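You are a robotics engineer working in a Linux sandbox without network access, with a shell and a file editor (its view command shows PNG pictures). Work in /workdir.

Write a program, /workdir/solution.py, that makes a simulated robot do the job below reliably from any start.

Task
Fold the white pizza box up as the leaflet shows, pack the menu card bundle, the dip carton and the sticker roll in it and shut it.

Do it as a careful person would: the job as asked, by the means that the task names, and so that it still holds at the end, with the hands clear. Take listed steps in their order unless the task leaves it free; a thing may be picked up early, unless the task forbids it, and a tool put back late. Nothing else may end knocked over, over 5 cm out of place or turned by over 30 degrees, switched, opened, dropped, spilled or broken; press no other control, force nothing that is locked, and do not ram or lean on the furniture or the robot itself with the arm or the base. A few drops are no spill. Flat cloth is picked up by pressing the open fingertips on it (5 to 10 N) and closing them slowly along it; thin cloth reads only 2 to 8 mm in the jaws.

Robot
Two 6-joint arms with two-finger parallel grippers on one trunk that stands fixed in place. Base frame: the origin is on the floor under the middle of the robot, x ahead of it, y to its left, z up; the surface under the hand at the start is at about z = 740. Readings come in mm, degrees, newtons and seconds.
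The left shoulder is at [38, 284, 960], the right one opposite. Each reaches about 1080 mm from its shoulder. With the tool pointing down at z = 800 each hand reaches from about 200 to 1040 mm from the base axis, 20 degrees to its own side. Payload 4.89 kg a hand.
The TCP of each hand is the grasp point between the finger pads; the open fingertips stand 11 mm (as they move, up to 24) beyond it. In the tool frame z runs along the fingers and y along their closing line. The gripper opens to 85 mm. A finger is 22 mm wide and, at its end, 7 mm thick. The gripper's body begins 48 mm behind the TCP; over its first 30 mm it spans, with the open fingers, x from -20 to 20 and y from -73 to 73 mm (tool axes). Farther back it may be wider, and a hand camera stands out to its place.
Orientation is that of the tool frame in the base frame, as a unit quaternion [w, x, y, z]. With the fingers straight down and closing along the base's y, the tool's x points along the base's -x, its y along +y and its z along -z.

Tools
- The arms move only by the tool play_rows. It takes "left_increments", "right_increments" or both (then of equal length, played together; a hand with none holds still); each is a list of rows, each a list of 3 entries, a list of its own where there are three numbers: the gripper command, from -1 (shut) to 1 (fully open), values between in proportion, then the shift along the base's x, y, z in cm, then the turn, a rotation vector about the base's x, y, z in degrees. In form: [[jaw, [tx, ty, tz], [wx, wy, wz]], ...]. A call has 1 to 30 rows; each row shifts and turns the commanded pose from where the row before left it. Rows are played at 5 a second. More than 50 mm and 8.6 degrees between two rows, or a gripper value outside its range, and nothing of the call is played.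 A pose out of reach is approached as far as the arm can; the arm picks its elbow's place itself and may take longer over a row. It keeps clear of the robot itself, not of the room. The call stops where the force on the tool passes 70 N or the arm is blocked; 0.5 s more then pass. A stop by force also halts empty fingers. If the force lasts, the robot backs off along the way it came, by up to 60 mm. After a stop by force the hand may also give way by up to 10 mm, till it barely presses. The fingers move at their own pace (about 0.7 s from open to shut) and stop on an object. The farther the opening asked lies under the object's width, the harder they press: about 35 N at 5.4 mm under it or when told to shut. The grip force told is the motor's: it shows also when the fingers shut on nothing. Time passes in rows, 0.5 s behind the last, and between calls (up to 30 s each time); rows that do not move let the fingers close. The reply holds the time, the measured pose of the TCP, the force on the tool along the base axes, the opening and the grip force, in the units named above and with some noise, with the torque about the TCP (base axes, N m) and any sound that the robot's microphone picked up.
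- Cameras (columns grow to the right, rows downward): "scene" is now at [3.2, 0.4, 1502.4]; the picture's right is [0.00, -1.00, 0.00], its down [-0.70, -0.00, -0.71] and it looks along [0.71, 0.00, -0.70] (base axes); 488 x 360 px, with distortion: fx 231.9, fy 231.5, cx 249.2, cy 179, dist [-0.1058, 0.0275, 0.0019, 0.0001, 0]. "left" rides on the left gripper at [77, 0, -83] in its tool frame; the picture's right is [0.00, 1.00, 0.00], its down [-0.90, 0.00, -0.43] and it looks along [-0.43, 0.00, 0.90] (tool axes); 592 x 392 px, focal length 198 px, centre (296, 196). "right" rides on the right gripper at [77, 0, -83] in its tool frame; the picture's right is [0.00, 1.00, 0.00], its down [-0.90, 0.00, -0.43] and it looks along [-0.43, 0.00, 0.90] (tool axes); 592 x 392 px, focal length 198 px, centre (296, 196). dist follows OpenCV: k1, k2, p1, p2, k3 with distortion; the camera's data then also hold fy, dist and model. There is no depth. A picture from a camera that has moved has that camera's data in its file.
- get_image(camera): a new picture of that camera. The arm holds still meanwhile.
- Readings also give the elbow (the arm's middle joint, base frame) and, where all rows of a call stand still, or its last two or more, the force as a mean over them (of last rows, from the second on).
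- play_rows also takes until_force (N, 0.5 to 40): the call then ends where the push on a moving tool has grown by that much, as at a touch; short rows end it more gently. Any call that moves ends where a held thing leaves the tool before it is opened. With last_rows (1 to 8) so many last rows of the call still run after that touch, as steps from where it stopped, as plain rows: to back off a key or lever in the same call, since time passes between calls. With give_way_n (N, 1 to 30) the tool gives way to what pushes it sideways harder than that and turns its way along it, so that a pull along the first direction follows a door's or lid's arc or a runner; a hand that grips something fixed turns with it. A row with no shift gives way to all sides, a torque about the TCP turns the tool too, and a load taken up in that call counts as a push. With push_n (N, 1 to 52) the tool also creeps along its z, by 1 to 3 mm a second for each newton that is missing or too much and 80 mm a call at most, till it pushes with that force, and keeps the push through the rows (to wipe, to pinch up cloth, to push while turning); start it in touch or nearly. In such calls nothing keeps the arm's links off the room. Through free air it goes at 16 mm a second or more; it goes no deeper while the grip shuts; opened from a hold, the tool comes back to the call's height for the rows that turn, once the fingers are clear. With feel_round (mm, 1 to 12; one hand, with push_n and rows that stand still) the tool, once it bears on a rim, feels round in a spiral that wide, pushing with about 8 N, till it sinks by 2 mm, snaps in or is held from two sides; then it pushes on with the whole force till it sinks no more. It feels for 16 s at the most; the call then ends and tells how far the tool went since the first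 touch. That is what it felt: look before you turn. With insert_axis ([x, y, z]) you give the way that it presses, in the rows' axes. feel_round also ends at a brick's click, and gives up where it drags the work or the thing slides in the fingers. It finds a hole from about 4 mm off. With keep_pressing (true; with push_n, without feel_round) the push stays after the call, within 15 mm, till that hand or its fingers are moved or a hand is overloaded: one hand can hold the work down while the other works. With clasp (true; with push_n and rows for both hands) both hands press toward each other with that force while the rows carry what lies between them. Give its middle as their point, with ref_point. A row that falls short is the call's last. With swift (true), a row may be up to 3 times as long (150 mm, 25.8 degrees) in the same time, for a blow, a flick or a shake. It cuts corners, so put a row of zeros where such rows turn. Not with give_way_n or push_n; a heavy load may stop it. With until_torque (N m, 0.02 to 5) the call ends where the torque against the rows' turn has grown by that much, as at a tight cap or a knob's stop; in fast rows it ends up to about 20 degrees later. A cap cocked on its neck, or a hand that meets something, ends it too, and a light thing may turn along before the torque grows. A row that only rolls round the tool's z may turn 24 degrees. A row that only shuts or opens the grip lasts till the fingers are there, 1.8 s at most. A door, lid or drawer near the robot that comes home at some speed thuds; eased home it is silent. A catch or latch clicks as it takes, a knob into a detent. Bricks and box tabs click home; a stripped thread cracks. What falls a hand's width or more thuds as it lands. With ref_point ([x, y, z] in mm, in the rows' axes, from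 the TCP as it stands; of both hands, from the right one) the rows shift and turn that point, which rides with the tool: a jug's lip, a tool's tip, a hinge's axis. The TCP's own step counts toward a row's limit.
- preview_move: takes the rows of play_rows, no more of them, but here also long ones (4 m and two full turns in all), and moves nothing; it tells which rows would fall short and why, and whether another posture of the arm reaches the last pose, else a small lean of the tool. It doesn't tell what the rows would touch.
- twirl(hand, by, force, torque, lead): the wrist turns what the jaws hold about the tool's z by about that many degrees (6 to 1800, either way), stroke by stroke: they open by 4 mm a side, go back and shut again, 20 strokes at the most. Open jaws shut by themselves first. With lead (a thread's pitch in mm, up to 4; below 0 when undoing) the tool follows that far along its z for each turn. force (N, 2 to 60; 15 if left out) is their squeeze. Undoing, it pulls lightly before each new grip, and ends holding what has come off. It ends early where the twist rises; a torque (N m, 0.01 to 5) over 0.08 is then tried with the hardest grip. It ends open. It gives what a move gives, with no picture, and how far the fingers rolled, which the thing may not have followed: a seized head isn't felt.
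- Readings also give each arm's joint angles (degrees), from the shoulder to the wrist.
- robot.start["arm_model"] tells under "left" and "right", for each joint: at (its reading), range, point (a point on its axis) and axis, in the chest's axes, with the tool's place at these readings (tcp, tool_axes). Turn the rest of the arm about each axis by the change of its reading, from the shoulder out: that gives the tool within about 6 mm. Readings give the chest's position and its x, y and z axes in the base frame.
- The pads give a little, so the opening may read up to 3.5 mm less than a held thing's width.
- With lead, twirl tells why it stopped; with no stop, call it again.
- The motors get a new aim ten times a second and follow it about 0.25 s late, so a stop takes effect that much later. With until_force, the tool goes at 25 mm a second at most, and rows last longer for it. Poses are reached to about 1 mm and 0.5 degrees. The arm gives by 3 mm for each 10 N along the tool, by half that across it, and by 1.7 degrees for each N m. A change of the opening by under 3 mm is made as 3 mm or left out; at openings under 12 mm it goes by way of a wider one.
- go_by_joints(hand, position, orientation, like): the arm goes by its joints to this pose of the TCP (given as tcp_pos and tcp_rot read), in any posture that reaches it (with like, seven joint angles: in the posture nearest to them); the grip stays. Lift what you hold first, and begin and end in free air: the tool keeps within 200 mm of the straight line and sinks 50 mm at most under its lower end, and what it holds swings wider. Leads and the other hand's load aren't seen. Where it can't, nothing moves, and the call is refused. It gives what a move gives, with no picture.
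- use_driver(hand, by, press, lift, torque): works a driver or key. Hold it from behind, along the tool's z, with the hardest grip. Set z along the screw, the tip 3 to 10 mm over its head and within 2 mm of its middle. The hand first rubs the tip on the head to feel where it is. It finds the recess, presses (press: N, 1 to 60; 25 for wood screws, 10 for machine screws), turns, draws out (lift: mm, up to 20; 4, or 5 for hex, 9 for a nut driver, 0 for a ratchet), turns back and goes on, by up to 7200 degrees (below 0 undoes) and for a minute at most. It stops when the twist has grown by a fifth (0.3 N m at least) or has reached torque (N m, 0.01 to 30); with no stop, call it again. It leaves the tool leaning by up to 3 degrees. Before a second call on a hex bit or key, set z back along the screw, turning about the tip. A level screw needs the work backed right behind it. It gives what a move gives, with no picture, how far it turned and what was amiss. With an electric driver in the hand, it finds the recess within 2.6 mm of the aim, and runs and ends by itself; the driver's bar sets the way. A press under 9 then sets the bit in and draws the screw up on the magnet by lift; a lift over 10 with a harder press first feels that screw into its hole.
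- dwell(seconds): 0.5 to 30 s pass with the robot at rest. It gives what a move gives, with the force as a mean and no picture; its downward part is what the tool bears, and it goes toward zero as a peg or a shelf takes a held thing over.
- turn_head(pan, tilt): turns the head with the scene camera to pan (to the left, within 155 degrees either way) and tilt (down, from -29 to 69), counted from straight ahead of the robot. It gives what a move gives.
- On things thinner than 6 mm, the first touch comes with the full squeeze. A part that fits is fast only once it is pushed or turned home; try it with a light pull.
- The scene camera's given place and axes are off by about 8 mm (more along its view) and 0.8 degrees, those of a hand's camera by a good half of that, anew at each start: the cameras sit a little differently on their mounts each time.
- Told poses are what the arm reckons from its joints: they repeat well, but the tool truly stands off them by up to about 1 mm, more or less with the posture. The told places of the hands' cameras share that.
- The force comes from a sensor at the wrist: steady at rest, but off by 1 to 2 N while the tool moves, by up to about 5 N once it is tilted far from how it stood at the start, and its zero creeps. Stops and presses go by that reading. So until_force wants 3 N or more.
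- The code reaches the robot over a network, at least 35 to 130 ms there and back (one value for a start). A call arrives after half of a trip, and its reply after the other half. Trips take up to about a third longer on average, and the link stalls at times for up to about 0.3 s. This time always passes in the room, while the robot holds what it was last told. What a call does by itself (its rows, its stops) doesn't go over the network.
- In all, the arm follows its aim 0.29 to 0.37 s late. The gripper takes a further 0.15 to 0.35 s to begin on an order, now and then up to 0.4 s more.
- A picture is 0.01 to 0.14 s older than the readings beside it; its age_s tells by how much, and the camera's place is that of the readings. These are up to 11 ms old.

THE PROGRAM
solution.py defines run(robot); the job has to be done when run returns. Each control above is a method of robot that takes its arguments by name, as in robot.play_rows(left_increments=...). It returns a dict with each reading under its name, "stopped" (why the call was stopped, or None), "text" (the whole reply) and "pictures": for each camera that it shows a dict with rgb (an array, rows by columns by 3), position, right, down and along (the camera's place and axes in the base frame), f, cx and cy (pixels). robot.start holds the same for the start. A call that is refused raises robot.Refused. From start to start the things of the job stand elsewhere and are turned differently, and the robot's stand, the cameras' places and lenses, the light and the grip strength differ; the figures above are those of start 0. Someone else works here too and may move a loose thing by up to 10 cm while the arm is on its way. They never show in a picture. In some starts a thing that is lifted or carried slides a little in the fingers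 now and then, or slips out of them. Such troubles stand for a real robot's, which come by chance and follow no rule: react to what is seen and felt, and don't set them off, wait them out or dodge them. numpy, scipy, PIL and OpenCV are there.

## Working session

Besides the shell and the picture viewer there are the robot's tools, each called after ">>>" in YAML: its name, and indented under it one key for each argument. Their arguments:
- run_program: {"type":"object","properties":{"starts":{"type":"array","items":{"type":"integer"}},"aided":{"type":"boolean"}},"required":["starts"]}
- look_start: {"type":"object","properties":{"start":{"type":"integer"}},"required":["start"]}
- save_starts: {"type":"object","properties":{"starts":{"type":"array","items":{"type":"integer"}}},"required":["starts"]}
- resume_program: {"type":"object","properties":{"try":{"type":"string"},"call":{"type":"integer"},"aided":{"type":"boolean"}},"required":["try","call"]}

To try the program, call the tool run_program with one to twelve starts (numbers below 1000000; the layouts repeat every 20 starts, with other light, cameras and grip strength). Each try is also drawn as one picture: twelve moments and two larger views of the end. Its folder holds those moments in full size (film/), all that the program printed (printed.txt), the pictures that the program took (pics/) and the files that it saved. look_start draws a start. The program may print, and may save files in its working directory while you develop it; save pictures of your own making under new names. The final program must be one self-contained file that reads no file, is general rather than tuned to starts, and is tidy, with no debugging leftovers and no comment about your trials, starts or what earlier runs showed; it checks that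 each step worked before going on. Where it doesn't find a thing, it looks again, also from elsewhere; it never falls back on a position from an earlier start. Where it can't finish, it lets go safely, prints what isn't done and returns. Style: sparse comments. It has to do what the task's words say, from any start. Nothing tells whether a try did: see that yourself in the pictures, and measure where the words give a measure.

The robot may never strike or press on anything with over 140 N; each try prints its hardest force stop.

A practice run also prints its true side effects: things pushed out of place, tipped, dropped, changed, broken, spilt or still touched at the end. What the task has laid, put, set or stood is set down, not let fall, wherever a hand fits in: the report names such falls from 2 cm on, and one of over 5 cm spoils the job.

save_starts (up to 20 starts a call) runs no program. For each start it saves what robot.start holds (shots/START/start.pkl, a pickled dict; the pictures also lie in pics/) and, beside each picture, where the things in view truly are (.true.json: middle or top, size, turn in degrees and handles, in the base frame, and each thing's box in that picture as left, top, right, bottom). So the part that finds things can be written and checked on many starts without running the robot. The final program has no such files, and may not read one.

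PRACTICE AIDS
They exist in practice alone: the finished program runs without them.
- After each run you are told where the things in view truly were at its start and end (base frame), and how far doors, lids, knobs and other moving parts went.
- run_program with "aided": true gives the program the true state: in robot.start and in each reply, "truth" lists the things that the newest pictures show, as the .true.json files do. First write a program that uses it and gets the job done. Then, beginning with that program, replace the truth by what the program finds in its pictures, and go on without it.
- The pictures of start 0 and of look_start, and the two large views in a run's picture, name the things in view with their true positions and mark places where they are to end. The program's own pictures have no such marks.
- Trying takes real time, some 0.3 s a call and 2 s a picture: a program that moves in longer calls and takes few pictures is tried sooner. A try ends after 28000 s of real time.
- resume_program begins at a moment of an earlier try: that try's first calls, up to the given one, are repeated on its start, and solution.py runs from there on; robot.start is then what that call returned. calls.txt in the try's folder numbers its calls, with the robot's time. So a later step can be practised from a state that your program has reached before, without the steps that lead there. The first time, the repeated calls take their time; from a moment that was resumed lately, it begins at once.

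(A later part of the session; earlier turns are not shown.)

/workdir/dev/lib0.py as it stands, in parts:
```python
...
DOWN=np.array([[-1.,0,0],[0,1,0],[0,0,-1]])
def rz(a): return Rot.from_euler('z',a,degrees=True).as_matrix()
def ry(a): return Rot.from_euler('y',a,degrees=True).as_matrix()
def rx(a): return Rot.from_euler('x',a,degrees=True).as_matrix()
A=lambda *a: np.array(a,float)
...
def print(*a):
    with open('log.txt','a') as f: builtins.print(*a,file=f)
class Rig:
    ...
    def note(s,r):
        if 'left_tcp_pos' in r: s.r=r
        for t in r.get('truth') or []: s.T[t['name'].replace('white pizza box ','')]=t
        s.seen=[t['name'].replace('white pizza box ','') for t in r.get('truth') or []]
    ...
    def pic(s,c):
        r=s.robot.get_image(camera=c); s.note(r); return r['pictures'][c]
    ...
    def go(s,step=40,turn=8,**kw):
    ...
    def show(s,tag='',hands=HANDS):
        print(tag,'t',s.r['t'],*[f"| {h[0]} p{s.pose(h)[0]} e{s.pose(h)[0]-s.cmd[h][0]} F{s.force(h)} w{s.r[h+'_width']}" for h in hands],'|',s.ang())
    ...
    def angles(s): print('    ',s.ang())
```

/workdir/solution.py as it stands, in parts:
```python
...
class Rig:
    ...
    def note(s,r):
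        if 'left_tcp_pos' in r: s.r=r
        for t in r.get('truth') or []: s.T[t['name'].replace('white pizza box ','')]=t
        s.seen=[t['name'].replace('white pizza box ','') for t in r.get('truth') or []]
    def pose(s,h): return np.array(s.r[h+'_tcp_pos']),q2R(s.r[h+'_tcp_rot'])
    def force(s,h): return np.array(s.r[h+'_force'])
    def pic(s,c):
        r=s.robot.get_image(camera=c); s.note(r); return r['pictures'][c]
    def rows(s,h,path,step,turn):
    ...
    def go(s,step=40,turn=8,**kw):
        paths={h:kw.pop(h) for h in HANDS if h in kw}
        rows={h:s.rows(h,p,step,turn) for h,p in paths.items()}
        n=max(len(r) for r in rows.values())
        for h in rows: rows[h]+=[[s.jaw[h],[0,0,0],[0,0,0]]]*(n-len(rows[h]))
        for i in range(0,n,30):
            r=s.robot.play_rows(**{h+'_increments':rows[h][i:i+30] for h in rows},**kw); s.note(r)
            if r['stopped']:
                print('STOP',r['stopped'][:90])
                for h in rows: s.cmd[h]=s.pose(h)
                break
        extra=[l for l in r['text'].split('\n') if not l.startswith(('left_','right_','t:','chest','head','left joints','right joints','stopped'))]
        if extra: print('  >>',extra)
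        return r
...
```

```bash
cd /workdir; dev/last | grep -v STOP
```

```text
/workdir/runs/010_start3
hold t 5.7 | l p[576.3  61.1 765.8] e[ 4.6 -0.6 14. ] F[ 5.2  0.7 30.4] w0.0 | r p[406.1  -3.3 924.7] e[-1.2  0.2  0.2] F[-0.1 -0.5  0. ] w0.0 | box 558 7 741 0.0 0
pre t 8.6 | l p[576.3  61.1 765.8] e[ 4.6 -0.6 14. ] F[ 5.9  0.6 29.8] w0.0 | r p[408.5  -3.2 764.7] e[-6.5  0.3  0.2] F[-15.    0.1   2.2] w0.0 | box 558 7 741 0.0 0
20 t 10.1 | r p[411.2  -4.2 778.6] e[-6.  -0.7 -1.6] F[-14.4  -1.2  -2.2] w0.0 | box 558 7 741 0.0 0 ls=15
30 t 11.2 | r p[420.   -3.6 787.7] e[-0.3 -0.1  0.2] F[-0.3  0.  -0.2] w0.0 | box 559 6 741 0.0 0
40 t 12.2 | r p[423.8  -3.4 794.4] e[-0.9  0.1  0.3] F[-0.3 -0.1 -0.7] w0.0 | box 559 6 741 0.0 0
50 t 13.3 | r p[429.4  -2.8 799.9] e[-0.7  0.7  0. ] F[-0.4  0.  -0.4] w0.0 | box 559 6 741 0.0 0
60 t 14.4 | r p[435.2  -3.4 804.3] e[-1.3  0.1 -0.4] F[ 0.  -0.2 -0.4] w0.0 | box 559 6 741 0.0 0
rel t 15.3 | l p[576.6  61.  765.8] e[ 4.9 -0.7 14. ] F[ 5.2  0.3 28.8] w0.0 | r p[427.7  -3.  818.7] e[-0.8  0.5  0.2] F[-0.1  0.4 -0.3] w0.0 | box 559 6 741 0.0 0
     box 558 6 741 0.0 0
```

```bash
cd /workdir; cat > dev/e2.py <<'E'
def run(robot):
    g=Rig(robot)
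    O=A(557.3,6.5,0)
    def at(p,R,off=(0,0,24.5),j=-1): return (O+A(*p)-R@A(*off),R,j)
    RL=rx(-12)@DOWN
    J=-0.3
    g.go(left=[at((10,55,850),RL),at((10,55,760),RL)],right=[at((-150,-25,900),DOWN,j=J)])
    g.go(left=[at((10,55,735),RL)],until_force=3)
    g.go(left=[(g.cmd['left'][0]+[-5,1,-15],RL)]*2); g.show('hold')
    g.pic('right')
    x0=g.T['white pizza box']['centre'][0]-O[0]-86.5
    L=53.5
    fa=(-11,18.5,24); fb=(-11,-18.5,24)
    def C(a,r=L,t=1.5): 
        a=np.radians(a); return A(x0-(r*np.cos(a)+t*np.sin(a)),0,741.5+r*np.sin(a)-t*np.cos(a))
    def RR(yaw,roll,tilt): return rz(-yaw)@ry(-tilt)@rx(roll)@DOWN
    ya=A(0,-5,0); yb=A(0,-41,0); X=A(1,0,0)
    g.go(right=[at(C(15,L+8)+ya,RR(6,0,0),fa,J),at(C(0,L+4)+ya,RR(6,0,0),fa,J)])
    g.go(right=[at(C(0)+ya+6*X,RR(6,0,0),fa,J)]*2+[at(C(a)+ya+6*X,RR(6,a*1.3,0),fa,J) for a in (4,8,11)]); g.show('A',['right'])
    zb=A(0,0,-8.5)
    g.go(right=[at(C(11)+ya+6*X,RR(0,14,0),fa,J),at(C(11)+yb+zb+7*X,RR(-6,14,0),fb,J)]); g.show('B',['right'])
    g.pic('right')
    for a,roll,tilt,d in ((20,7,7,7),(30,0,15,6),(40,0,23,5),(50,0,30,4),(60,0,30,4)):
        g.go(right=[at(C(a)+yb+d*X,RR(-6 if roll else 0,roll,tilt),A(*fb)-[0,0,8.5],J)]); g.show(a,['right'])
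    g.pic('right')
    off=(-11,0,24); ym=A(0,-23,0)
    def W(b): return at(C(b,L-10)+ym,RR(0,0,np.clip(100-b,0,30)),off,J)
    a=60
    for top in (60,75,90,105,120,135):
        g.go(right=[W(b) for b in np.linspace(a,top,7)[1:]]+[W(top)]*2); g.show(top,['right'])
        a=max(top-65,20)
        g.go(right=[W(b) for b in np.linspace(top,a,6)[1:]]); g.show('rel',['right'])
        g.note(robot.dwell(seconds=3)); g.angles()
    g.note(robot.dwell(seconds=20)); g.angles(); g.pic('right')
E
cat dev/lib0.py dev/e2.py > solution.py
```

```text
(no output)
```

>>> run_program:
  starts: [3]
  aided: true

```text
start 3: the program ran to its end; ended at 85 s after 34 calls; force stops 0; side effects: pizza is still touched; pizza left side is still touched; picture: runs/011_start3/film.png
truly, at the start (base frame, mm): white pizza box middle [557.0, 7.0, 741.0], turned 0.0 degrees; menu card bundle middle [640.0, 438.0, 749.0], turned -67.0 degrees; white pizza box inside top [557.0, 8.0, 743.0], turned 0.0 degrees; dip carton middle [514.0, -328.0, 752.0], turned -14.0 degrees; sticker roll middle [740.0, -170.0, 751.0], turned 114.0 degrees; white pizza box inner wall middle [557.0, -171.0, 741.0], turned to -0.0 degrees (shut 90.0, open 0.0); white pizza box wall top middle [557.0, -141.0, 741.0], turned to -0.0 degrees (shut 90.0, open 0.0); white pizza box front wall middle [557.0, -112.0, 741.0], turned to -0.0 degrees (shut 90.0, open 0.0); white pizza box left front ear middle [444.0, -110.0, 741.0], turned to -0.0 degrees (shut 90.0, open 0.0); white pizza box right front ear middle [670.0, -111.0, 741.0], turned to -0.0 degrees (shut 90.0, open 0.0); white pizza box right lid wing middle [661.0, 241.0, 741.0], turned to 0.0 degrees (shut 90.0, open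 0.0); white pizza box lid middle [558.0, 238.0, 741.0], turned to 0.0 degrees (shut 90.0, open 0.0); white pizza box lid flap middle [559.0, 346.0, 741.0], turned to 0.0 degrees (shut 90.0, open 0.0); white pizza box right back ear middle [671.0, 124.0, 741.0], turned to 0.0 degrees (shut 90.0, open 0.0); leaflet middle [879.0, 122.0, 873.0], turned -92.0 degrees; white pizza box back wall middle [558.0, 125.0, 741.0], turned to -0.0 degrees (shut 90.0, open 0.0)
truly, at the end (base frame, mm): white pizza box middle [558.0, 7.0, 741.0], turned 1.0 degrees; menu card bundle middle [640.0, 438.0, 749.0], turned -67.0 degrees; white pizza box inside top [557.0, 8.0, 743.0], turned 1.0 degrees; dip carton middle [514.0, -328.0, 752.0], turned -14.0 degrees; sticker roll middle [740.0, -170.0, 751.0], turned 114.0 degrees; white pizza box left side middle [462.0, 5.0, 766.0], turned to 69.3 degrees (shut 90.0, open 0.0); white pizza box back wall middle [555.0, 125.0, 741.0], turned to 0.0 degrees (shut 90.0, open 0.0); white pizza box left front ear middle [464.0, -113.0, 766.0], turned to 0.0 degrees (shut 90.0, open 0.0); white pizza box left back ear middle [459.0, 122.0, 766.0], turned to 0.0 degrees (shut 90.0, open 0.0); white pizza box right back ear middle [668.0, 126.0, 742.0], turned to 0.0 degrees (shut 90.0, open 0.0); white pizza box right side middle [671.0, 9.0, 742.0], turned to 0.0 degrees (shut 90.0, open 0.0); white pizza box front wall middle [560.0, -112.0, 742.0], turned to -0.0 degrees (shut 90.0, open 0.0); white pizza box lid middle [553.0, 238.0, 741.0], turned to -0.0 degrees (shut 90.0, open 0.0); white pizza box wall top middle [560.0, -142.0, 742.0], turned to -0.0 degrees (shut 90.0, open 0.0); white pizza box right lid wing middle [656.0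, 243.0, 741.0], turned to 0.0 degrees (shut 90.0, open 0.0); white pizza box right front ear middle [673.0, -109.0, 742.0], turned to 0.0 degrees (shut 90.0, open 0.0)
truly, parts that move: white pizza box inner wall turns from 90 (shut) to 0 (open) degrees: -0 at the start, -0 to -0 on the way, -0 at the end; white pizza box wall top turns from 90 (shut) to 0 (open) degrees: -0 at the start, -0 to -0 on the way, -0 at the end; white pizza box front wall turns from 90 (shut) to 0 (open) degrees: -0 at the start, -0 to -0 on the way, -0 at the end; white pizza box left front ear turns from 90 (shut) to 0 (open) degrees: -0 at the start, -0 to -0 on the way, 0 at the end; white pizza box right front ear turns from 90 (shut) to 0 (open) degrees: -0 at the start, -0 to -0 on the way, 0 at the end; white pizza box right lid wing turns from 90 (shut) to 0 (open) degrees: 0 at the start, 0 to 0 on the way, 0 at the end; white pizza box lid turns from 90 (shut) to 0 (open) degrees: 0 at the start, 0 to 0 on the way, -0 at the end; white pizza box lid flap turns from 90 (shut) to 0 (open) degrees: 0 at the start, 0 to 0 on the way, 0 at the end
```

```bash
cd /workdir; dev/last | grep -v STOP
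```

```text
/workdir/runs/011_start3
hold t 5.6 | l p[567.5  66.3 765.9] e[ 4.7 -0.7 14.1] F[ 6.6 -0.5 29.6] w0.0 | r p[406.8 -18.3 924.9] e[-0.5  0.2  0.4] F[-0.2 -0.2 -0.2] w30.0 | box 558 7 741 0.0 0
A t 9.1 | r p[407.  -20.7 768.5] e[-4.3  0.4 -0.4] F[-9.6  3.1  0.7] w30.0 | box 558 7 741 0.0 0 ls=10
B t 10.1 | r p[408.4 -23.5 768.5] e[-5.1  0.1 -1. ] F[-10.3   0.9  -1.9] w30.0 | box 558 7 741 0.0 0 ls=10
20 t 11.6 | r p[408.7 -21.1 773.5] e[-4.3 -1.6 -1.1] F[-9.1 -5.4 -1.4] w30.8 | box 559 7 741 0.0 0 ls=19
30 t 13.3 | r p[413.  -16.3 778.5] e[-2.8 -0.3 -0.6] F[-7.6 -2.6  0.4] w29.2 | box 559 6 741 1.0 0 ls=30
40 t 14.2 | r p[416.4 -16.6 783.8] e[-2.  -0.6 -0.9] F[-6.3 -1.  -1.3] w29.2 | box 559 6 741 1.0 0 ls=40
50 t 15.0 | r p[421.7 -16.7 788.8] e[-1.  -0.7 -0.6] F[-3.9 -0.6 -2.4] w29.2 | box 559 6 741 1.0 0 ls=50
60 t 15.9 | r p[428.4 -16.6 794.1] e[-1.8 -0.6 -0.9] F[-3.8 -0.5 -3. ] w29.2 | box 559 7 741 1.0 0 ls=60
60 t 18.2 | r p[426.5 -16.7 793.2] e[-0.4 -0.2 -0.5] F[-2.5  0.9 -3.1] w29.7 | box 559 7 741 1.0 0 ls=57
rel t 19.9 | r p[407.9 -16.2 771.4] e[-0.7  0.3  1.1] F[-0.3  0.4 -0.3] w29.7 | box 559 7 741 1.0 0 ls=29
     box 558 7 741 1.0 0 ls=29
75 t 25.8 | r p[437.2 -16.4 800.1] e[-1.5  0.1 -0.1] F[-3.7  0.7 -3.9] w29.7 | box 558 7 741 1.0 0 ls=71
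rel t 27.4 | r p[408.4 -16.7 771. ] e[-0.2 -0.2  0.7] F[-0.2  0.3  0.1] w29.7 | box 558 7 741 1.0 0 ls=34
     box 558 7 741 1.0 0 ls=34
90 t 33.6 | r p[454.1 -16.1 807. ] e[-0.9  0.4  0.3] F[-3.5 -0.6 -1.1] w29.7 | box 558 7 741 1.0 0 ls=87
rel t 35.5 | r p[409.9 -16.3 774.7] e[-0.   0.2  0.9] F[ 0.   0.6 -0.1] w29.7 | box 558 7 741 1.0 0 ls=43
     box 558 7 741 1.0 0 ls=43
105 t 42.0 | r p[469.2 -16.7 808.9] e[-1.1 -0.2  1. ] F[-4.1 -0.7 -0.3] w29.7 | box 558 7 741 1.0 0 ls=102
rel t 44.0 | r p[415.4 -15.9 785.1] e[-0.3  0.6  1.5] F[0.1 0.4 0. ] w29.7 | box 558 7 741 1.0 0 ls=51
     box 558 7 741 1.0 0 ls=51
120 t 50.2 | r p[479.5 -16.1 805.1] e[-1.5  0.4  1.2] F[-4.1  1.1  0.2] w29.7 | box 558 7 741 1.0 0 ls=117
rel t 52.3 | r p[423.4 -16.4 792.8] e[-0.4  0.1  1.2] F[-0.5  0.4 -0.1] w29.7 | box 558 7 741 1.0 0 ls=59
     box 558 7 741 1.0 0 ls=59
135 t 58.5 | r p[488.9 -16.3 799.4] e[-1.3  0.2  2.1] F[-3.7  1.7  1.6] w30.0 | box 558 7 741 1.0 0 ls=131
rel t 60.6 | r p[433.9 -16.8 798.6] e[ 0.2 -0.3  1.5] F[-0.3  0.4 -0.1] w29.7 | box 558 7 741 1.0 0 ls=70
     box 558 7 741 1.0 0 ls=69
     box 558 7 741 1.0 0 ls=69
```

```bash
cd /workdir; python3 - <<'E'
s=open('dev/e2.py').read()
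i=s.index("    a=60\n")
s=s[:i]+"""    a=60
    for top,wait in ((140,0),(155,0),(170,0),(178,0),(178,5),(178,0),(186,0)):
        g.go(right=[W(b) for b in np.linspace(a,top,11)[1:]]+[W(top)]*2); g.show(top,['right'])
        if wait: g.note(robot.dwell(seconds=wait))
        a=55
        g.go(right=[W(b) for b in np.linspace(top,a,10)[1:]]); g.show('rel',['right'])
        g.note(robot.dwell(seconds=3)); g.angles()
    g.note(robot.dwell(seconds=20)); g.angles(); g.pic('right')
"""
open('dev/e2.py','w').write(s)
E
cat dev/lib0.py dev/e2.py > solution.py
```

```text
(no output)
```

>>> run_program:
  starts: [3]
  aided: true

```text
start 3: the program ran to its end; ended at 110 s after 38 calls; force stops 0; side effects: pizza is still touched; picture: runs/012_start3/film.png
truly, at the start (base frame, mm): white pizza box middle [557.0, 7.0, 741.0], turned 0.0 degrees; menu card bundle middle [640.0, 438.0, 749.0], turned -67.0 degrees; white pizza box inside top [557.0, 8.0, 743.0], turned 0.0 degrees; dip carton middle [514.0, -328.0, 752.0], turned -14.0 degrees; sticker roll middle [740.0, -170.0, 751.0], turned 114.0 degrees; white pizza box inner wall middle [557.0, -171.0, 741.0], turned to -0.0 degrees (shut 90.0, open 0.0); white pizza box wall top middle [557.0, -141.0, 741.0], turned to -0.0 degrees (shut 90.0, open 0.0); white pizza box front wall middle [557.0, -112.0, 741.0], turned to -0.0 degrees (shut 90.0, open 0.0); white pizza box left front ear middle [444.0, -110.0, 741.0], turned to -0.0 degrees (shut 90.0, open 0.0); white pizza box right front ear middle [670.0, -111.0, 741.0], turned to -0.0 degrees (shut 90.0, open 0.0); white pizza box right lid wing middle [661.0, 241.0, 741.0], turned to 0.0 degrees (shut 90.0, open 0.0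); white pizza box lid middle [558.0, 238.0, 741.0], turned to 0.0 degrees (shut 90.0, open 0.0); white pizza box lid flap middle [559.0, 346.0, 741.0], turned to 0.0 degrees (shut 90.0, open 0.0); white pizza box right back ear middle [671.0, 124.0, 741.0], turned to 0.0 degrees (shut 90.0, open 0.0); leaflet middle [879.0, 122.0, 873.0], turned -92.0 degrees; white pizza box back wall middle [558.0, 125.0, 741.0], turned to -0.0 degrees (shut 90.0, open 0.0)
truly, at the end (base frame, mm): white pizza box middle [601.0, 14.0, 741.0], turned 7.0 degrees; menu card bundle middle [640.0, 438.0, 749.0], turned -67.0 degrees; white pizza box inside top [600.0, 16.0, 743.0], turned 7.0 degrees; dip carton middle [514.0, -328.0, 752.0], turned -14.0 degrees; sticker roll middle [740.0, -170.0, 751.0], turned 114.0 degrees; white pizza box back wall middle [587.0, 132.0, 741.0], turned to -0.0 degrees (shut 90.0, open 0.0); white pizza box left side middle [517.0, 4.0, 768.0], turned to 95.5 degrees (shut 90.0, open 0.0); white pizza box left back ear middle [484.0, 110.0, 770.0], turned to -44.5 degrees (shut 90.0, open 0.0); white pizza box left front ear middle [510.0, -107.0, 770.0], turned to -44.5 degrees (shut 90.0, open 0.0); white pizza box right side middle [713.0, 28.0, 742.0], turned to 0.0 degrees (shut 90.0, open 0.0); white pizza box right back ear middle [699.0, 144.0, 742.0], turned to 0.0 degrees (shut 90.0, open 0.0); white pizza box lid middle [573.0, 244.0, 741.0], turned to 0.0 degrees (shut 90.0, open 0.0); white pizza box front wall middle [615.0, -103.0, 742.0], turned to 0.0 degrees (shut 90.0, open 0.0); white pizza box left lid wing middle [471.0, 235.0, 742.0], turned to 0.0 degrees (shut 90.0, open 0.0); white pizza box wall top middle [618.0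, -133.0, 742.0], turned to 0.0 degrees (shut 90.0, open 0.0); white pizza box right lid wing middle [675.0, 259.0, 742.0], turned to 0.0 degrees (shut 90.0, open 0.0)
truly, parts that move: white pizza box inner wall turns from 90 (shut) to 0 (open) degrees: -0 at the start, -0 to -0 on the way, 0 at the end; white pizza box wall top turns from 90 (shut) to 0 (open) degrees: -0 at the start, -0 to -0 on the way, 0 at the end; white pizza box front wall turns from 90 (shut) to 0 (open) degrees: -0 at the start, -0 to -0 on the way, 0 at the end; white pizza box left front ear turns from 90 (shut) to 0 (open) degrees: -0 at the start, -78.9 to -0 on the way, -44.5 at the end; white pizza box right front ear turns from 90 (shut) to 0 (open) degrees: -0 at the start, -0 to -0 on the way, 0 at the end; white pizza box right lid wing turns from 90 (shut) to 0 (open) degrees: 0 at the start, 0 to 0 on the way, 0 at the end; white pizza box lid turns from 90 (shut) to 0 (open) degrees: 0 at the start, 0 to 0 on the way, 0 at the end; white pizza box lid flap turns from 90 (shut) to 0 (open) degrees: 0 at the start, 0 to 0 on the way, 0 at the end
```

```bash
cd /workdir; dev/last | grep -v STOP | tail -24
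```

```text
50 t 14.1 | r p[419.6 -16.7 788.5] e[-2.1 -0.7 -0.9] F[-5.2 -1.1 -0.8] w30.0 | box 558 7 741 0.0 0 ls=48
60 t 15.0 | r p[427.  -16.7 793.8] e[-2.2 -0.7 -1.2] F[-4.9 -0.4 -0.6] w30.5 | box 558 7 741 0.0 0 ls=58
140 t 18.1 | r p[490.4 -16.2 795.6] e[-1.5  0.3  1. ] F[-4.6  1.   3.2] w30.5 | box 558 7 741 0.0 0 lbe=-2 lfe=-2 ls=136
rel t 21.0 | r p[422.1 -16.9 791.6] e[-0.7 -0.4  0. ] F[0.3 0.7 0. ] w30.0 | box 558 7 741 0.0 0 lbe=-1 lfe=-1 ls=70
     box 558 7 741 1.0 0 lbe=-1 lfe=-1 ls=70
155 t 28.7 | r p[496.8 -16.1 789.4] e[-1.5  0.4  4.2] F[-7.4  1.3 11.3] w30.5 | box 558 7 741 1.0 0 lbe=-28 lfe=-28 ls=147
rel t 31.6 | r p[422.  -17.3 791.9] e[-0.8 -0.8  0.3] F[0.4 0.2 0.2] w30.0 | box 558 7 741 1.0 0 lbe=-10 lfe=-10 ls=79
     box 558 7 741 1.0 0 lbe=-10 lfe=-10 ls=79
170 t 38.8 | r p[500.7 -16.4 780.5] e[-1.4  0.1  6. ] F[-6.8 -1.4 16.5] w30.8 | box 558 7 741 1.0 0 lbe=-76 lfe=-76 ls=160
rel t 40.6 | r p[480.3 -17.1 803.1] e[0. 0. 0.] F[-0.5  0.6  0.6] w30.0 | box 558 7 741 1.0 0 lbe=-36 lfe=-36 ls=119
     box 558 7 741 1.0 0 lbe=-36 lfe=-36 ls=119
178 t 48.4 | r p[501.4 -15.2 778.9] e[-1.5  1.3 10.4] F[-11.7  -1.5  28.9] w31.6 | box 559 7 741 1.0 0 lbe=-79 lfe=-79 ls=162
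rel t 50.3 | r p[479.1 -16.2 803.5] e[0. 0. 0.] F[-0.2  0.   0.1] w30.0 | box 559 7 741 1.0 0 lbe=-39 lfe=-39 ls=116
     box 559 7 741 1.0 0 lbe=-39 lfe=-39 ls=116
178 t 58.1 | r p[503.6 -15.6 778.2] e[0.7 0.9 9.7] F[-5.8 -0.4 25.3] w31.3 | box 565 8 741 2.0 0 lbe=-79 lfe=-79 ls=161
rel t 64.9 | r p[486.1 -16.2 799.3] e[0. 0. 0.] F[-0.5 -0.3  1.5] w30.0 | box 566 8 741 2.0 0 lbe=-45 lfe=-45 ls=119
     box 566 8 741 2.0 0 lbe=-45 lfe=-45 ls=119
178 t 72.7 | r p[504.  -16.6 773.7] e[ 1.1 -0.1  5.2] F[-0.7  0.8 11.8] w30.5 | box 588 12 741 5.0 0 lbe=-45 lfe=-45 ls=149
rel t 75.6 | r p[423.2 -17.4 791.2] e[ 0.4 -0.9 -0.4] F[0.2 0.4 0.1] w30.0 | box 591 12 741 5.0 0 lbe=-45 lfe=-44 ls=96
     box 591 12 741 5.0 0 lbe=-45 lfe=-44 ls=96
186 t 82.7 | r p[503.  -16.8 764.3] e[ 0.1 -0.3  1.9] F[-2.  -0.7  6.6] w30.0 | box 601 14 741 7.0 0 lbe=-44 lfe=-44 ls=96
rel t 85.5 | r p[423.3 -17.2 792. ] e[ 0.5 -0.7  0.4] F[-0.5  0.7  0.4] w30.0 | box 601 14 741 7.0 0 lbe=-44 lfe=-44 ls=96
     box 601 14 741 7.0 0 lbe=-44 lfe=-44 ls=96
     box 601 14 741 7.0 0 lbe=-44 lfe=-44 ls=96
```

```bash
cd /workdir; dev/last | grep -A1 STOP | cut -c1-200 | tail -8; python3 - <<'E'
import json,numpy as np,glob
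from scipy.optimize import least_squares
S=[]
for i in range(20):
    T={}
    for c in ('scene','left','right'):
        for t in json.load(open(f'shots/{i}/pics/000_{c}.true.json'))['things']: T[t['name'].replace('white pizza box ','')]=t
    S.append(T)
acc={}
for T in S:
    c=np.array(T['white pizza box']['centre'][:2])
    P=np.array([T[n][k][:2] for n in ('inner wall','wall top','front wall','back wall','lid','lid flap') if n in T for k in ('centre','pivot')]+[c])
    m=P.mean(0); v=np.linalg.svd(P-m)[2][0]
    if (np.array(T['inner wall']['centre'][:2])-c)@v>0: v=-v
    u=np.array([v[1],-v[0]]); c=m+((c-m)@v)*v
    for n,t in T.items():
        for k in ('centre','pivot','handles','top'):
            if k in t and ('moves' in t or n=='inside'):
                p=np.array(t[k]).ravel()[:2]-c; acc.setdefault((n,k),[]).append([p@u,p@v])
for k,v in sorted(acc.items()): print(k,np.round(np.mean(v,0),2),len(v))
E
```

```text
STOP stopped in row 4 (right hand): the held thing left the tool; the commanded pose is now the
rel t 40.6 | r p[480.3 -17.1 803.1] e[0. 0. 0.] F[-0.5  0.6  0.6] w30.0 | box 558 7 741 1.0 0 lbe=-36 lfe=-36 ls=119
--
STOP stopped in row 5 (right hand): the held thing left the tool; the commanded pose is now the
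rel t 50.3 | r p[479.1 -16.2 803.5] e[0. 0. 0.] F[-0.2  0.   0.1] w30.0 | box 559 7 741 1.0 0 lbe=-39 lfe=-39 ls=116
--
STOP stopped in row 4 (right hand): the held thing left the tool; the commanded pose is now the
rel t 64.9 | r p[486.1 -16.2 799.3] e[0. 0. 0.] F[-0.5 -0.3  1.5] w30.0 | box 566 8 741 2.0 0 lbe=-45 lfe=-45 ls=119Traceback (most recent call last):
  File "<stdin>", line 14, in <module>
KeyError: 'inner wall'
```

```bash
cd /workdir; cat > tmp/geo.py <<'E'
import json,numpy as np,glob
acc={}
POSE={}
for i in range(20):
    T={}
    for c in ('scene','left','right'):
        for t in json.load(open(f'shots/{i}/pics/000_{c}.true.json'))['things']: T[t['name'].replace('white pizza box ','')]=t
    c=np.array(T['white pizza box']['centre'][:2]); a=np.radians(T['white pizza box']['yaw'])
    P=np.array([T[n][k][:2] for n in ('inner wall','wall top','front wall','back wall','lid','lid flap') if n in T for k in ('centre','pivot')]+[c])
    m=P.mean(0); v=np.linalg.svd(P-m)[2][0]
    if v@[-np.sin(a),np.cos(a)]<0: v=-v
    u=np.array([v[1],-v[0]]); c=m+((c-m)@v)*v
    for n,t in T.items():
        for k in ('centre','pivot','handles','top'):
            if k in t and ('moves' in t or n=='inside'):
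                p=np.array(t[k]).ravel()[:2]-c; acc.setdefault((n,k),[]).append([p@u,p@v])
for k,v in sorted(acc.items()): print(k,np.round(np.mean(v,0),2),len(v),end=' ; ')
E
python3 tmp/geo.py
```

```text
('back wall', 'centre') [1.1000e-01 1.1835e+02] 19 ; ('back wall', 'pivot') [-0.   91.59] 19 ; ('front wall', 'centre') [-1.000e-02 -1.184e+02] 16 ; ('front wall', 'pivot') [ 2.000e-02 -9.152e+01] 16 ; ('inner wall', 'centre') [-3.0000e-02 -1.7758e+02] 19 ; ('inner wall', 'handles') [ 4.000e-02 -1.956e+02] 19 ; ('inner wall', 'pivot') [   0.16 -151.43] 19 ; ('inside', 'top') [0.07 1.79] 20 ; ('left back ear', 'centre') [-112.96  117.79] 14 ; ('left back ear', 'handles') [-102.5   140.21] 14 ; ('left back ear', 'pivot') [-113.78   88.27] 14 ; ('left front ear', 'centre') [-113.   -117.53] 17 ; ('left front ear', 'handles') [-102.38 -140.27] 17 ; ('left front ear', 'pivot') [-113.79  -88.2 ] 17 ; ('left lid wing', 'centre') [-102.77  234.84] 14 ; ('left lid wing', 'handles') [-118.96  247.29] 14 ; ('left lid wing', 'pivot') [-81.89 231.61] 14 ; ('left side', 'centre') [-113.18    0.12] 12 ; ('left side', 'pivot') [-8.643e+01  2.000e-02] 12 ; ('lid', 'centre') [2.000e-02 2.314e+02] 18 ; ('lid', 'pivot') [ -0.16 144.63] 18 ; ('lid flap', 'centre') [9.0000e-02 3.3969e+02] 18 ; ('lid flap', 'handles') [1.2000e-01 3.5467e+02] 18 ; ('lid flap', 'pivot') [-6.0000e-02  3.1769e+02] 18 ; ('right back ear', 'centre') [113.07 117.55] 12 ; ('right back ear', 'handles') [108.86 140.22] 12 ; ('right back ear', 'pivot') [113.7   88.24] 12 ; ('right front ear', 'centre') [ 113.1  -117.41] 12 ; ('right front ear', 'handles') [ 108.86 -140.19] 12 ; ('right front ear', 'pivot') [113.66 -88.12] 12 ; ('right lid wing', 'centre') [102.73 234.81] 17 ; ('right lid wing', 'handles') [119.07 247.13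] 17 ; ('right lid wing', 'pivot') [ 81.99 231.36] 17 ; ('right side', 'centre') [ 1.1339e+02 -1.0000e-02] 8 ; ('right side', 'pivot') [ 8.649e+01 -3.000e-02] 8 ; ('wall top', 'centre') [   0.   -148.15] 19 ; ('wall top', 'pivot') [-9.0000e-02 -1.4445e+02] 19 ; 
```

```bash
cd /workdir
cat > dev/lib1.py <<'E'
import numpy as np, cv2, time, pickle, builtins
from scipy.spatial.transform import Rotation as Rot
np.set_printoptions(precision=1,suppress=True,linewidth=200)
def log(*a):
    with open('log.txt','a') as f: builtins.print(*a,file=f)
HANDS=('left','right')
DOWN=np.diag([-1.,1,-1])
def V(*a): return np.array(a,float)
X,Y,Z=np.eye(3)
I3=np.eye(3)
def rot(axis,deg): return Rot.from_rotvec(np.asarray(axis,float)*deg,degrees=True).as_matrix()
def lean(lx,ly): return rot(V(-ly,lx,0),1)
def sind(a): return np.sin(np.radians(a))
def cosd(a): return np.cos(np.radians(a))
def reach(w): return float(np.interp(w,[0,21,43,64,85],[24.5,24.6,22.8,18.6,11.5]))

class Rig:
    def __init__(s,robot):
        s.robot=robot; s.r=robot.start
        s.width={h:float(min(85,s.r[h+'_width'])) for h in HANDS}
        s.aim={h:s.pose(h) for h in HANDS}
        s.T={}; s.seen=[]; s.note(s.r)
    def note(s,r):
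        if 'left_tcp_pos' in r: s.r=r
        for t in r.get('truth') or []: s.T[t['name'].replace('white pizza box ','')]=t
        s.seen=[t['name'].replace('white pizza box ','') for t in r.get('truth') or []]
        return r
    def pose(s,h):
        q=s.r[h+'_tcp_rot']
        return np.array(s.r[h+'_tcp_pos'],float),Rot.from_quat([*q[1:],q[0]]).as_matrix()
    def force(s,h): return np.array(s.r[h+'_force'])
    def pic(s,c): return s.note(s.robot.get_image(camera=c))['pictures'][c]
    def steps(s,h,path,step,turn):
        (p0,R0),out=s.aim[h],[]
        for p,R,w in path:
            v=Rot.from_matrix(R@R0.T).as_rotvec(degrees=True)
            n=int(max(1,np.ceil(np.linalg.norm(p-p0)/step-1e-6),np.ceil(np.linalg.norm(v)/turn-1e-6)))
            out+=[(p0+(p-p0)*k/n,rot(v,k/n)@R0,w) for k in range(1,n+1)]
            p0,R0=p,R
        return out
    def move(s,paths,step=45,turn=8.4,**kw):
        todo={h:s.steps(h,p,step,turn) for h,p in paths.items()}
        n=max(map(len,todo.values()))
        todo={h:t+t[-1:]*(n-len(t)) for h,t in todo.items()}
        while n>0:
            rows={}
            for h,t in todo.items():
                rows[h+'_increments']=out=[]
                p0,R0=s.aim[h]
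                for p,R,w in t[:30]:
                    out.append([w/42.5-1,((p-p0)/10).tolist(),Rot.from_matrix(R@R0.T).as_rotvec(degrees=True).tolist()])
                    p0,R0,s.width[h]=p,R,w
                s.aim[h]=(p0,R0)
            r=s.note(s.robot.play_rows(**rows,**kw))
            extra=[l for l in r['text'].split('\n') if not l.startswith(('left_','right_','t:','chest','head','left joints','right joints','stopped'))]
            if extra: log('  >>',extra)
            if r['stopped']:
                if 'until_force' not in kw: log('STOP',r['stopped'][:120])
                for h in todo: s.aim[h]=s.pose(h)
                if 'held thing' in r['stopped']:
                    k=int(r['stopped'].split('row ')[1].split()[0])
                    return s.move({h:t[max(k-2,0):] for h,t in todo.items()},step,turn,**kw)
                return r['stopped']
            todo={h:t[30:] for h,t in todo.items()}; n-=30
        return None
    def ang(s):
        b=s.T.get('white pizza box')
        if not b: return ''
        return ' '.join(['box',*[str(int(v)) for v in b['centre']],str(b['yaw']),str(b['tilt'])]+[(''.join(w[0] for w in n.split()) if n!='lid' else n)+'=%.0f'%s.T[n]['now'] for n in sorted(s.seen) if abs(s.T[n].get('now',0))>0.6])
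    def show(s,tag,*hands):
        log(tag,'t',s.r['t'],*[f"| {h[0]} e{s.pose(h)[0]-s.aim[h][0]} F{s.force(h)} w{s.r[h+'_width']}" for h in hands],'|',s.ang())

def true_pose(g):
    T=g.T; c=V(*T['white pizza box']['centre'][:2]); a=np.radians(T['white pizza box']['yaw'])
    M={'left side':(-86.5,0),'right side':(86.5,0),'front wall':(0,-91.5),'back wall':(0,91.5)}
    if abs(T['back wall']['now'])<1: M.update({'lid':(0,144.5),'lid flap':(0,317.7)})
    P=[(M[n],T[n]['pivot'][:2]) for n in M if n in g.seen]+[((0,0),c)]
    m,p=np.array([q[0] for q in P],float),np.array([q[1] for q in P],float)
    dm,dp=m-m.mean(0),p-p.mean(0)
    if len(P)>2: a=np.arctan2((dm[:,0]*dp[:,1]-dm[:,1]*dp[:,0]).sum(),(dm*dp).sum())
    R=np.array([[np.cos(a),-np.sin(a)],[np.sin(a),np.cos(a)]])
    return (*(p.mean(0)-R@m.mean(0)),np.degrees(a))

class Job:
    def __init__(s,robot):
        s.g=Rig(robot); s.table=740.
        s.place(*true_pose(s.g))
    def place(s,x,y,yaw):
        s.O=V(x,y,s.table); s.M=rot(Z,yaw); s.sign=1 if cosd(yaw)>0 else -1
        s.M[:,0]*=s.sign
        s.L,s.F=HANDS[::s.sign]
    def find(s): s.place(*true_pose(s.g))
    def at(s,p,cam=180,Q=I3,w=0,off=(0,0,0)):
        """Fingertip centre (moved by off) at p in the box frame."""
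        tcp=V(*p)-Q@(V(*off)-reach(w)*Z)
        return s.O+s.M@tcp,s.M@Q@rot(Z,cam-180)@DOWN@np.diag([1,s.sign,1]),w
    def travel(s,goals,height=120):
        paths={}
        for h,(p,R,w) in goals.items():
            p0,R0=s.g.aim[h]; z=s.table+25+height
            a0,a1=[np.degrees(np.arctan2(-r[1,0],-r[0,0])) for r in (R0,R)]
            t0,t1=[Rot.from_matrix(r@(rot(Z,a)@DOWN).T).as_rotvec(degrees=True) for r,a in ((R0,a0),(R,a1))]
            u,v=V(*p0[:2],max(z,p0[2])),V(*p[:2],max(z,p[2]))
            n=int(max(1,np.ceil(np.linalg.norm(v-u)/45),np.ceil((abs(a1-a0)+np.linalg.norm(t1-t0))/8.4)))
            path=[(u,R0,s.g.width[h])] if u[2]>p0[2] else []
            path+=[(u+(v-u)*k,rot(t0+(t1-t0)*k,1)@rot(Z,a0+(a1-a0)*k)@DOWN,w) for k in np.arange(1,n+1)/n]
            paths[h]=path+[(p,R,w)]
        return s.g.move(paths)
    def press(s,h,newton=30):
        g=s.g; p,R=g.aim[h]; w=g.width[h]
        g.move({h:[(p-30*Z,R,w)]},until_force=3)
        p,R=g.aim[h]
        back=V(40,284 if h=='left' else -284,0)-p; back[2]=0; back*=0.07*newton/np.linalg.norm(back)
        g.move({h:[(p+back*k,R,w) for k in (.3,.6,.85,1,1)]},push_n=newton,keep_pressing=True,insert_axis=[0,0,-1])
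    def unpress(s,h):
        g=s.g; p,R=g.aim[h]
        g.move({h:[(p+35*Z,R,g.width[h])]}); g.aim[h]=g.pose(h)
    def lift_edge(s,h,hinge,u,e,L,cam,top,tilt=15,Q0=I3):
        w=30; hinge=V(*hinge,1.5)
        a_off,b_off=-11*u+18.5*e,-11*u-18.5*e
        def Q(yaw,roll,t): return rot(np.cross(e,-u),yaw)@rot(np.cross(Z,u),t)@rot(np.cross(e,Z),roll)
        def C(a,r=L): return hinge+(r*cosd(a)+1.5*sind(a))*u+(r*sind(a)-1.5*cosd(a))*Z
        def rise(z): return np.degrees(np.arcsin(z/L))
        s.travel({h:s.at(C(0,L+7)+18*e+12*Z,cam,Q(6,0,0),w,a_off)})
        path=[s.at(C(0,L+4)+18*e,cam,Q(6,0,0),w,a_off)]*2
        path+=[s.at(C(0)+18*e-6*u,cam,Q(6,0,0),w,a_off)]*2
        path+=[s.at(C(rise(z))+18*e-6*u,cam,Q(6,z*1.4,0),w,a_off) for z in (3.5,7,10)]
        path+=[s.at(C(rise(10))+18*e-6*u,cam,Q(0,14,0),w,a_off),s.at(C(rise(10))-18*e-7*u,cam,Q(-6,14,0),w,b_off+8.5*Z)]
        for z,roll,t,d in ((.34,7,.25,7),(.5,0,.5,6),(.64,0,.75,5),(.77,0,1,4),(.87,0,1,3)):
            path+=[s.at(C(rise(z*L))-18*e-d*u,cam,Q(-6 if roll else 0,roll,t*tilt),w,b_off+8.5*Z)]
        s.g.move({h:path}); s.g.show('lifted',h)
        def W(a): return s.at(C(a,L-10),cam,Q(0,0,np.clip(100-a,0,tilt)),w,-11*u)
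        s.g.move({h:[W(a) for a in np.linspace(70,top,int((top-70)/12)+2)]+[W(top)]}); s.g.show('top',h)
        s.g.move({h:[W(a) for a in np.linspace(top,95,5)[1:]]+[s.at(C(80,L+15),cam,I3,w,-11*u)]}); s.g.show('off',h)
    def ear(s,h,side,end,wall=70,top=165):
        d=V(side*cosd(wall),0,sind(wall)); n=V(-side*sind(wall),0,cosd(wall)); base=V(side*86.5,end*88.2,1.5)
        def P(b,r=36,hgt=30):
            t=end*Y*cosd(b)+n*sind(b); out=end*Y*sind(b)-n*cosd(b)
            c=base+hgt*d+r*t+1.5*out
            o=out*[1,1,0]; o/=np.linalg.norm(o)
            return s.at(c+o*(11*abs(o[0])+9*abs(o[1])),180)
        p=P(-40); s.travel({h:p})
        s.g.move({h:[P(b) for b in np.linspace(-25,top,14)]+[P(top)]}); s.g.show('ear',h)
        q=P(top-25)
        s.g.move({h:[q,(q[0]+60*Z,*q[1:])]}); s.g.show('off',h)
E
cat > dev/e3.py <<'E'
def run(robot):
    j=Job(robot); g=j.g
    j.travel({j.L:j.at((0,55,15),180,lean(0,15)),j.F:j.at((-150,-60,150),180,w=30)})
    j.press(j.L); g.show('hold',j.L)
    g.pic(j.F)
    for side in (-1,1):
        j.find()
        j.lift_edge(j.F,(side*86.5,-25),side*X,Y,53.5,180,141)
        g.pic(j.F)
    j.unpress(j.L)
    j.travel({j.L:j.at((0,200,15),90,lean(0,15))}); j.press(j.L); g.pic(j.L)
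    for side,end in ((1,-1),(1,1),(-1,1),(-1,-1)):
        j.find()
        j.ear(j.F,side,end)
    j.travel({j.F:j.at((0,-150,120),270,w=30)})
    g.pic(j.F); g.pic(j.L); g.show('end')
E
cat dev/lib1.py dev/e3.py > solution.py
```

```text
(no output)
```

>>> run_program:
  starts: [16]
  aided: true

```text
start 16: the program ran to its end; ended at 71 s after 34 calls; force stops 0; side effects: pizza lid is still touched; picture: runs/013_start16/film.png
truly, at the start (base frame, mm): white pizza box middle [656.0, 1.0, 741.0], turned 2.0 degrees; menu card bundle middle [650.0, 486.0, 749.0], turned 155.0 degrees; white pizza box inside top [656.0, 3.0, 743.0], turned 2.0 degrees; dip carton middle [657.0, -266.0, 752.0], turned 23.0 degrees; sticker roll middle [626.0, -421.0, 751.0], turned 28.0 degrees; white pizza box inner wall middle [663.0, -176.0, 741.0], turned to -0.0 degrees (shut 90.0, open 0.0); white pizza box left lid wing middle [545.0, 232.0, 741.0], turned to 0.0 degrees (shut 90.0, open 0.0); white pizza box left back ear middle [539.0, 115.0, 741.0], turned to 0.0 degrees (shut 90.0, open 0.0); white pizza box lid middle [647.0, 232.0, 741.0], turned to 0.0 degrees (shut 90.0, open 0.0); white pizza box wall top middle [661.0, -147.0, 741.0], turned to -0.0 degrees (shut 90.0, open 0.0); white pizza box back wall middle [652.0, 120.0, 741.0], turned to -0.0 degrees (shut 90.0, open 0.0); white pizza box front wall middle [660.0, -117.0, 741.0], turned to -0.0 degrees (shut 90.0, open 0.0); white pizza box lid flap middle [643.0, 341.0, 741.0], turned to 0.0 degrees (shut 90.0, open 0.0); white pizza box left front ear middle [547.0, -120.0, 741.0], turned to -0.0 degrees (shut 90.0, open 0.0); white pizza box right lid wing middle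 [750.0, 240.0, 741.0], turned to 0.0 degrees (shut 90.0, open 0.0); white pizza box left side middle [543.0, -3.0, 741.0], turned to 0.0 degrees (shut 90.0, open 0.0)
truly, at the end (base frame, mm): white pizza box middle [657.0, 2.0, 742.0], turned 3.0 degrees; menu card bundle middle [650.0, 486.0, 749.0], turned 155.0 degrees; white pizza box inside top [657.0, 4.0, 743.0], turned 3.0 degrees; dip carton middle [657.0, -266.0, 752.0], turned 23.0 degrees; sticker roll middle [626.0, -421.0, 751.0], turned 28.0 degrees; white pizza box lid middle [646.0, 233.0, 741.0], turned to 0.0 degrees (shut 90.0, open 0.0); white pizza box back wall middle [652.0, 120.0, 741.0], turned to -0.0 degrees (shut 90.0, open 0.0); white pizza box right lid wing middle [749.0, 242.0, 742.0], turned to 0.1 degrees (shut 90.0, open 0.0); white pizza box left lid wing middle [543.0, 232.0, 742.0], turned to 0.1 degrees (shut 90.0, open 0.0); white pizza box left back ear middle [579.0, 92.0, 779.0], turned to 80.1 degrees (shut 90.0, open 0.0); white pizza box lid flap middle [641.0, 342.0, 741.0], turned to 0.0 degrees (shut 90.0, open 0.0); white pizza box left front ear middle [588.0, -94.0, 779.0], turned to 80.7 degrees (shut 90.0, open 0.0); white pizza box wall top middle [664.0, -146.0, 742.0], turned to -0.0 degrees (shut 90.0, open 0.0); white pizza box right back ear middle [765.0, 125.0, 742.0], turned to 1.4 degrees (shut 90.0, open 0.0); white pizza box inner wall middle [666.0, -175.0, 742.0], turned to -0.0 degrees (shut 90.0, open 0.0); white pizza box front wall middle [663.0, -116.0, 742.0], turned to 0.3 degrees (shut 90.0, open 0.0)
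truly, parts that move: white pizza box inner wall turns from 90 (shut) to 0 (open) degrees: -0 at the start, -0 to -0 on the way, -0 at the end; white pizza box left lid wing turns from 90 (shut) to 0 (open) degrees: 0 at the start, 0 to 0.1 on the way, 0.1 at the end; white pizza box left back ear turns from 90 (shut) to 0 (open) degrees: 0 at the start, -0.5 to 155.6 on the way, 80.1 at the end; white pizza box lid turns from 90 (shut) to 0 (open) degrees: 0 at the start, 0 to 0.8 on the way, 0 at the end; white pizza box wall top turns from 90 (shut) to 0 (open) degrees: -0 at the start, -0 to -0 on the way, -0 at the end; white pizza box back wall turns from 90 (shut) to 0 (open) degrees: -0 at the start, -1 to -0 on the way, -0 at the end; white pizza box front wall turns from 90 (shut) to 0 (open) degrees: -0 at the start, -0 to 0.3 on the way, 0.3 at the end; white pizza box lid flap turns from 90 (shut) to 0 (open) degrees: 0 at the start, 0 to 0 on the way, 0 at the end
```

```bash
cd /workdir; dev/last
```

```text
/workdir/runs/013_start16
hold t 5.8 | l e[ 2.  -0.4 -1.1] F[-1.9 -0.8 30. ] w0.0 | box 656 1 741 2.0 0
lifted t 12.2 | r e[-1.8 -0.5 -0.2] F[-4.6 -1.3 -0.2] w30.4 | box 659 2 741 3.0 0 ls=58
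top t 14.8 | r e[-0.8  0.5  2.2] F[-2.2  1.1  4.4] w30.9 | box 659 2 741 3.0 0 ls=134
off t 17.5 | r e[-0.   0.4 -0.2] F[ 0.3  0.6 -0.2] w30.4 | box 659 2 741 3.0 0 ls=68
lifted t 24.5 | r e[-0.4  0.8  0.2] F[ 0.2 -0.5  0. ] w30.4 | box 658 2 741 3.0 0 ls=68
top t 27.1 | r e[-0.2  0.7  0.2] F[ 0.6  0.4 -0.3] w30.4 | box 658 2 741 3.0 0 ls=68
off t 28.8 | r e[-0.3  0.8  0.5] F[ 0.4 -0.4 -0.9] w30.4 | box 658 2 741 3.0 0 ls=68
ear t 43.3 | r e[-0.7  0.6  0. ] F[ 0.1 -0.1 -0.2] w0.0 | box 657 2 742 3.0 0
off t 44.6 | r e[-0.6  1.1  0.4] F[ 0.  -0.2 -1.1] w0.0 | box 657 2 742 3.0 0
ear t 50.9 | r e[-0.8  0.7  0.4] F[ 0.4  0.  -0.2] w0.0 | box 657 2 742 3.0 0 ls=68
off t 52.3 | r e[-1.4  0.7  0.8] F[ 0.4 -0.4 -1.2] w0.0 | box 657 2 742 3.0 0 ls=68
ear t 58.6 | r e[-0.9  1.4  1.2] F[ 0.9  0.8 -0.1] w0.0 | box 657 2 742 3.0 0 bw=-1 lbe=156 ls=61 lid=1
off t 60.0 | r e[-1.1  1.4  1.2] F[-0.2 -0.2 -0.6] w0.0 | box 657 2 742 3.0 0 bw=-1 lbe=80 ls=60
ear t 66.3 | r e[-0.3  1.   1.2] F[ 0.6 -0.8  0.9] w0.0 | box 657 2 742 3.0 0 lbe=80 lfe=157 ls=62 rbe=1
off t 67.6 | r e[-0.8  1.1  0.7] F[ 1.   0.  -0.6] w0.0 | box 657 2 742 3.0 0 lbe=80 lfe=81 ls=61 rbe=1
end t 71.0 | box 657 2 742 3.0 0 lbe=80 lfe=81 rbe=1
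```

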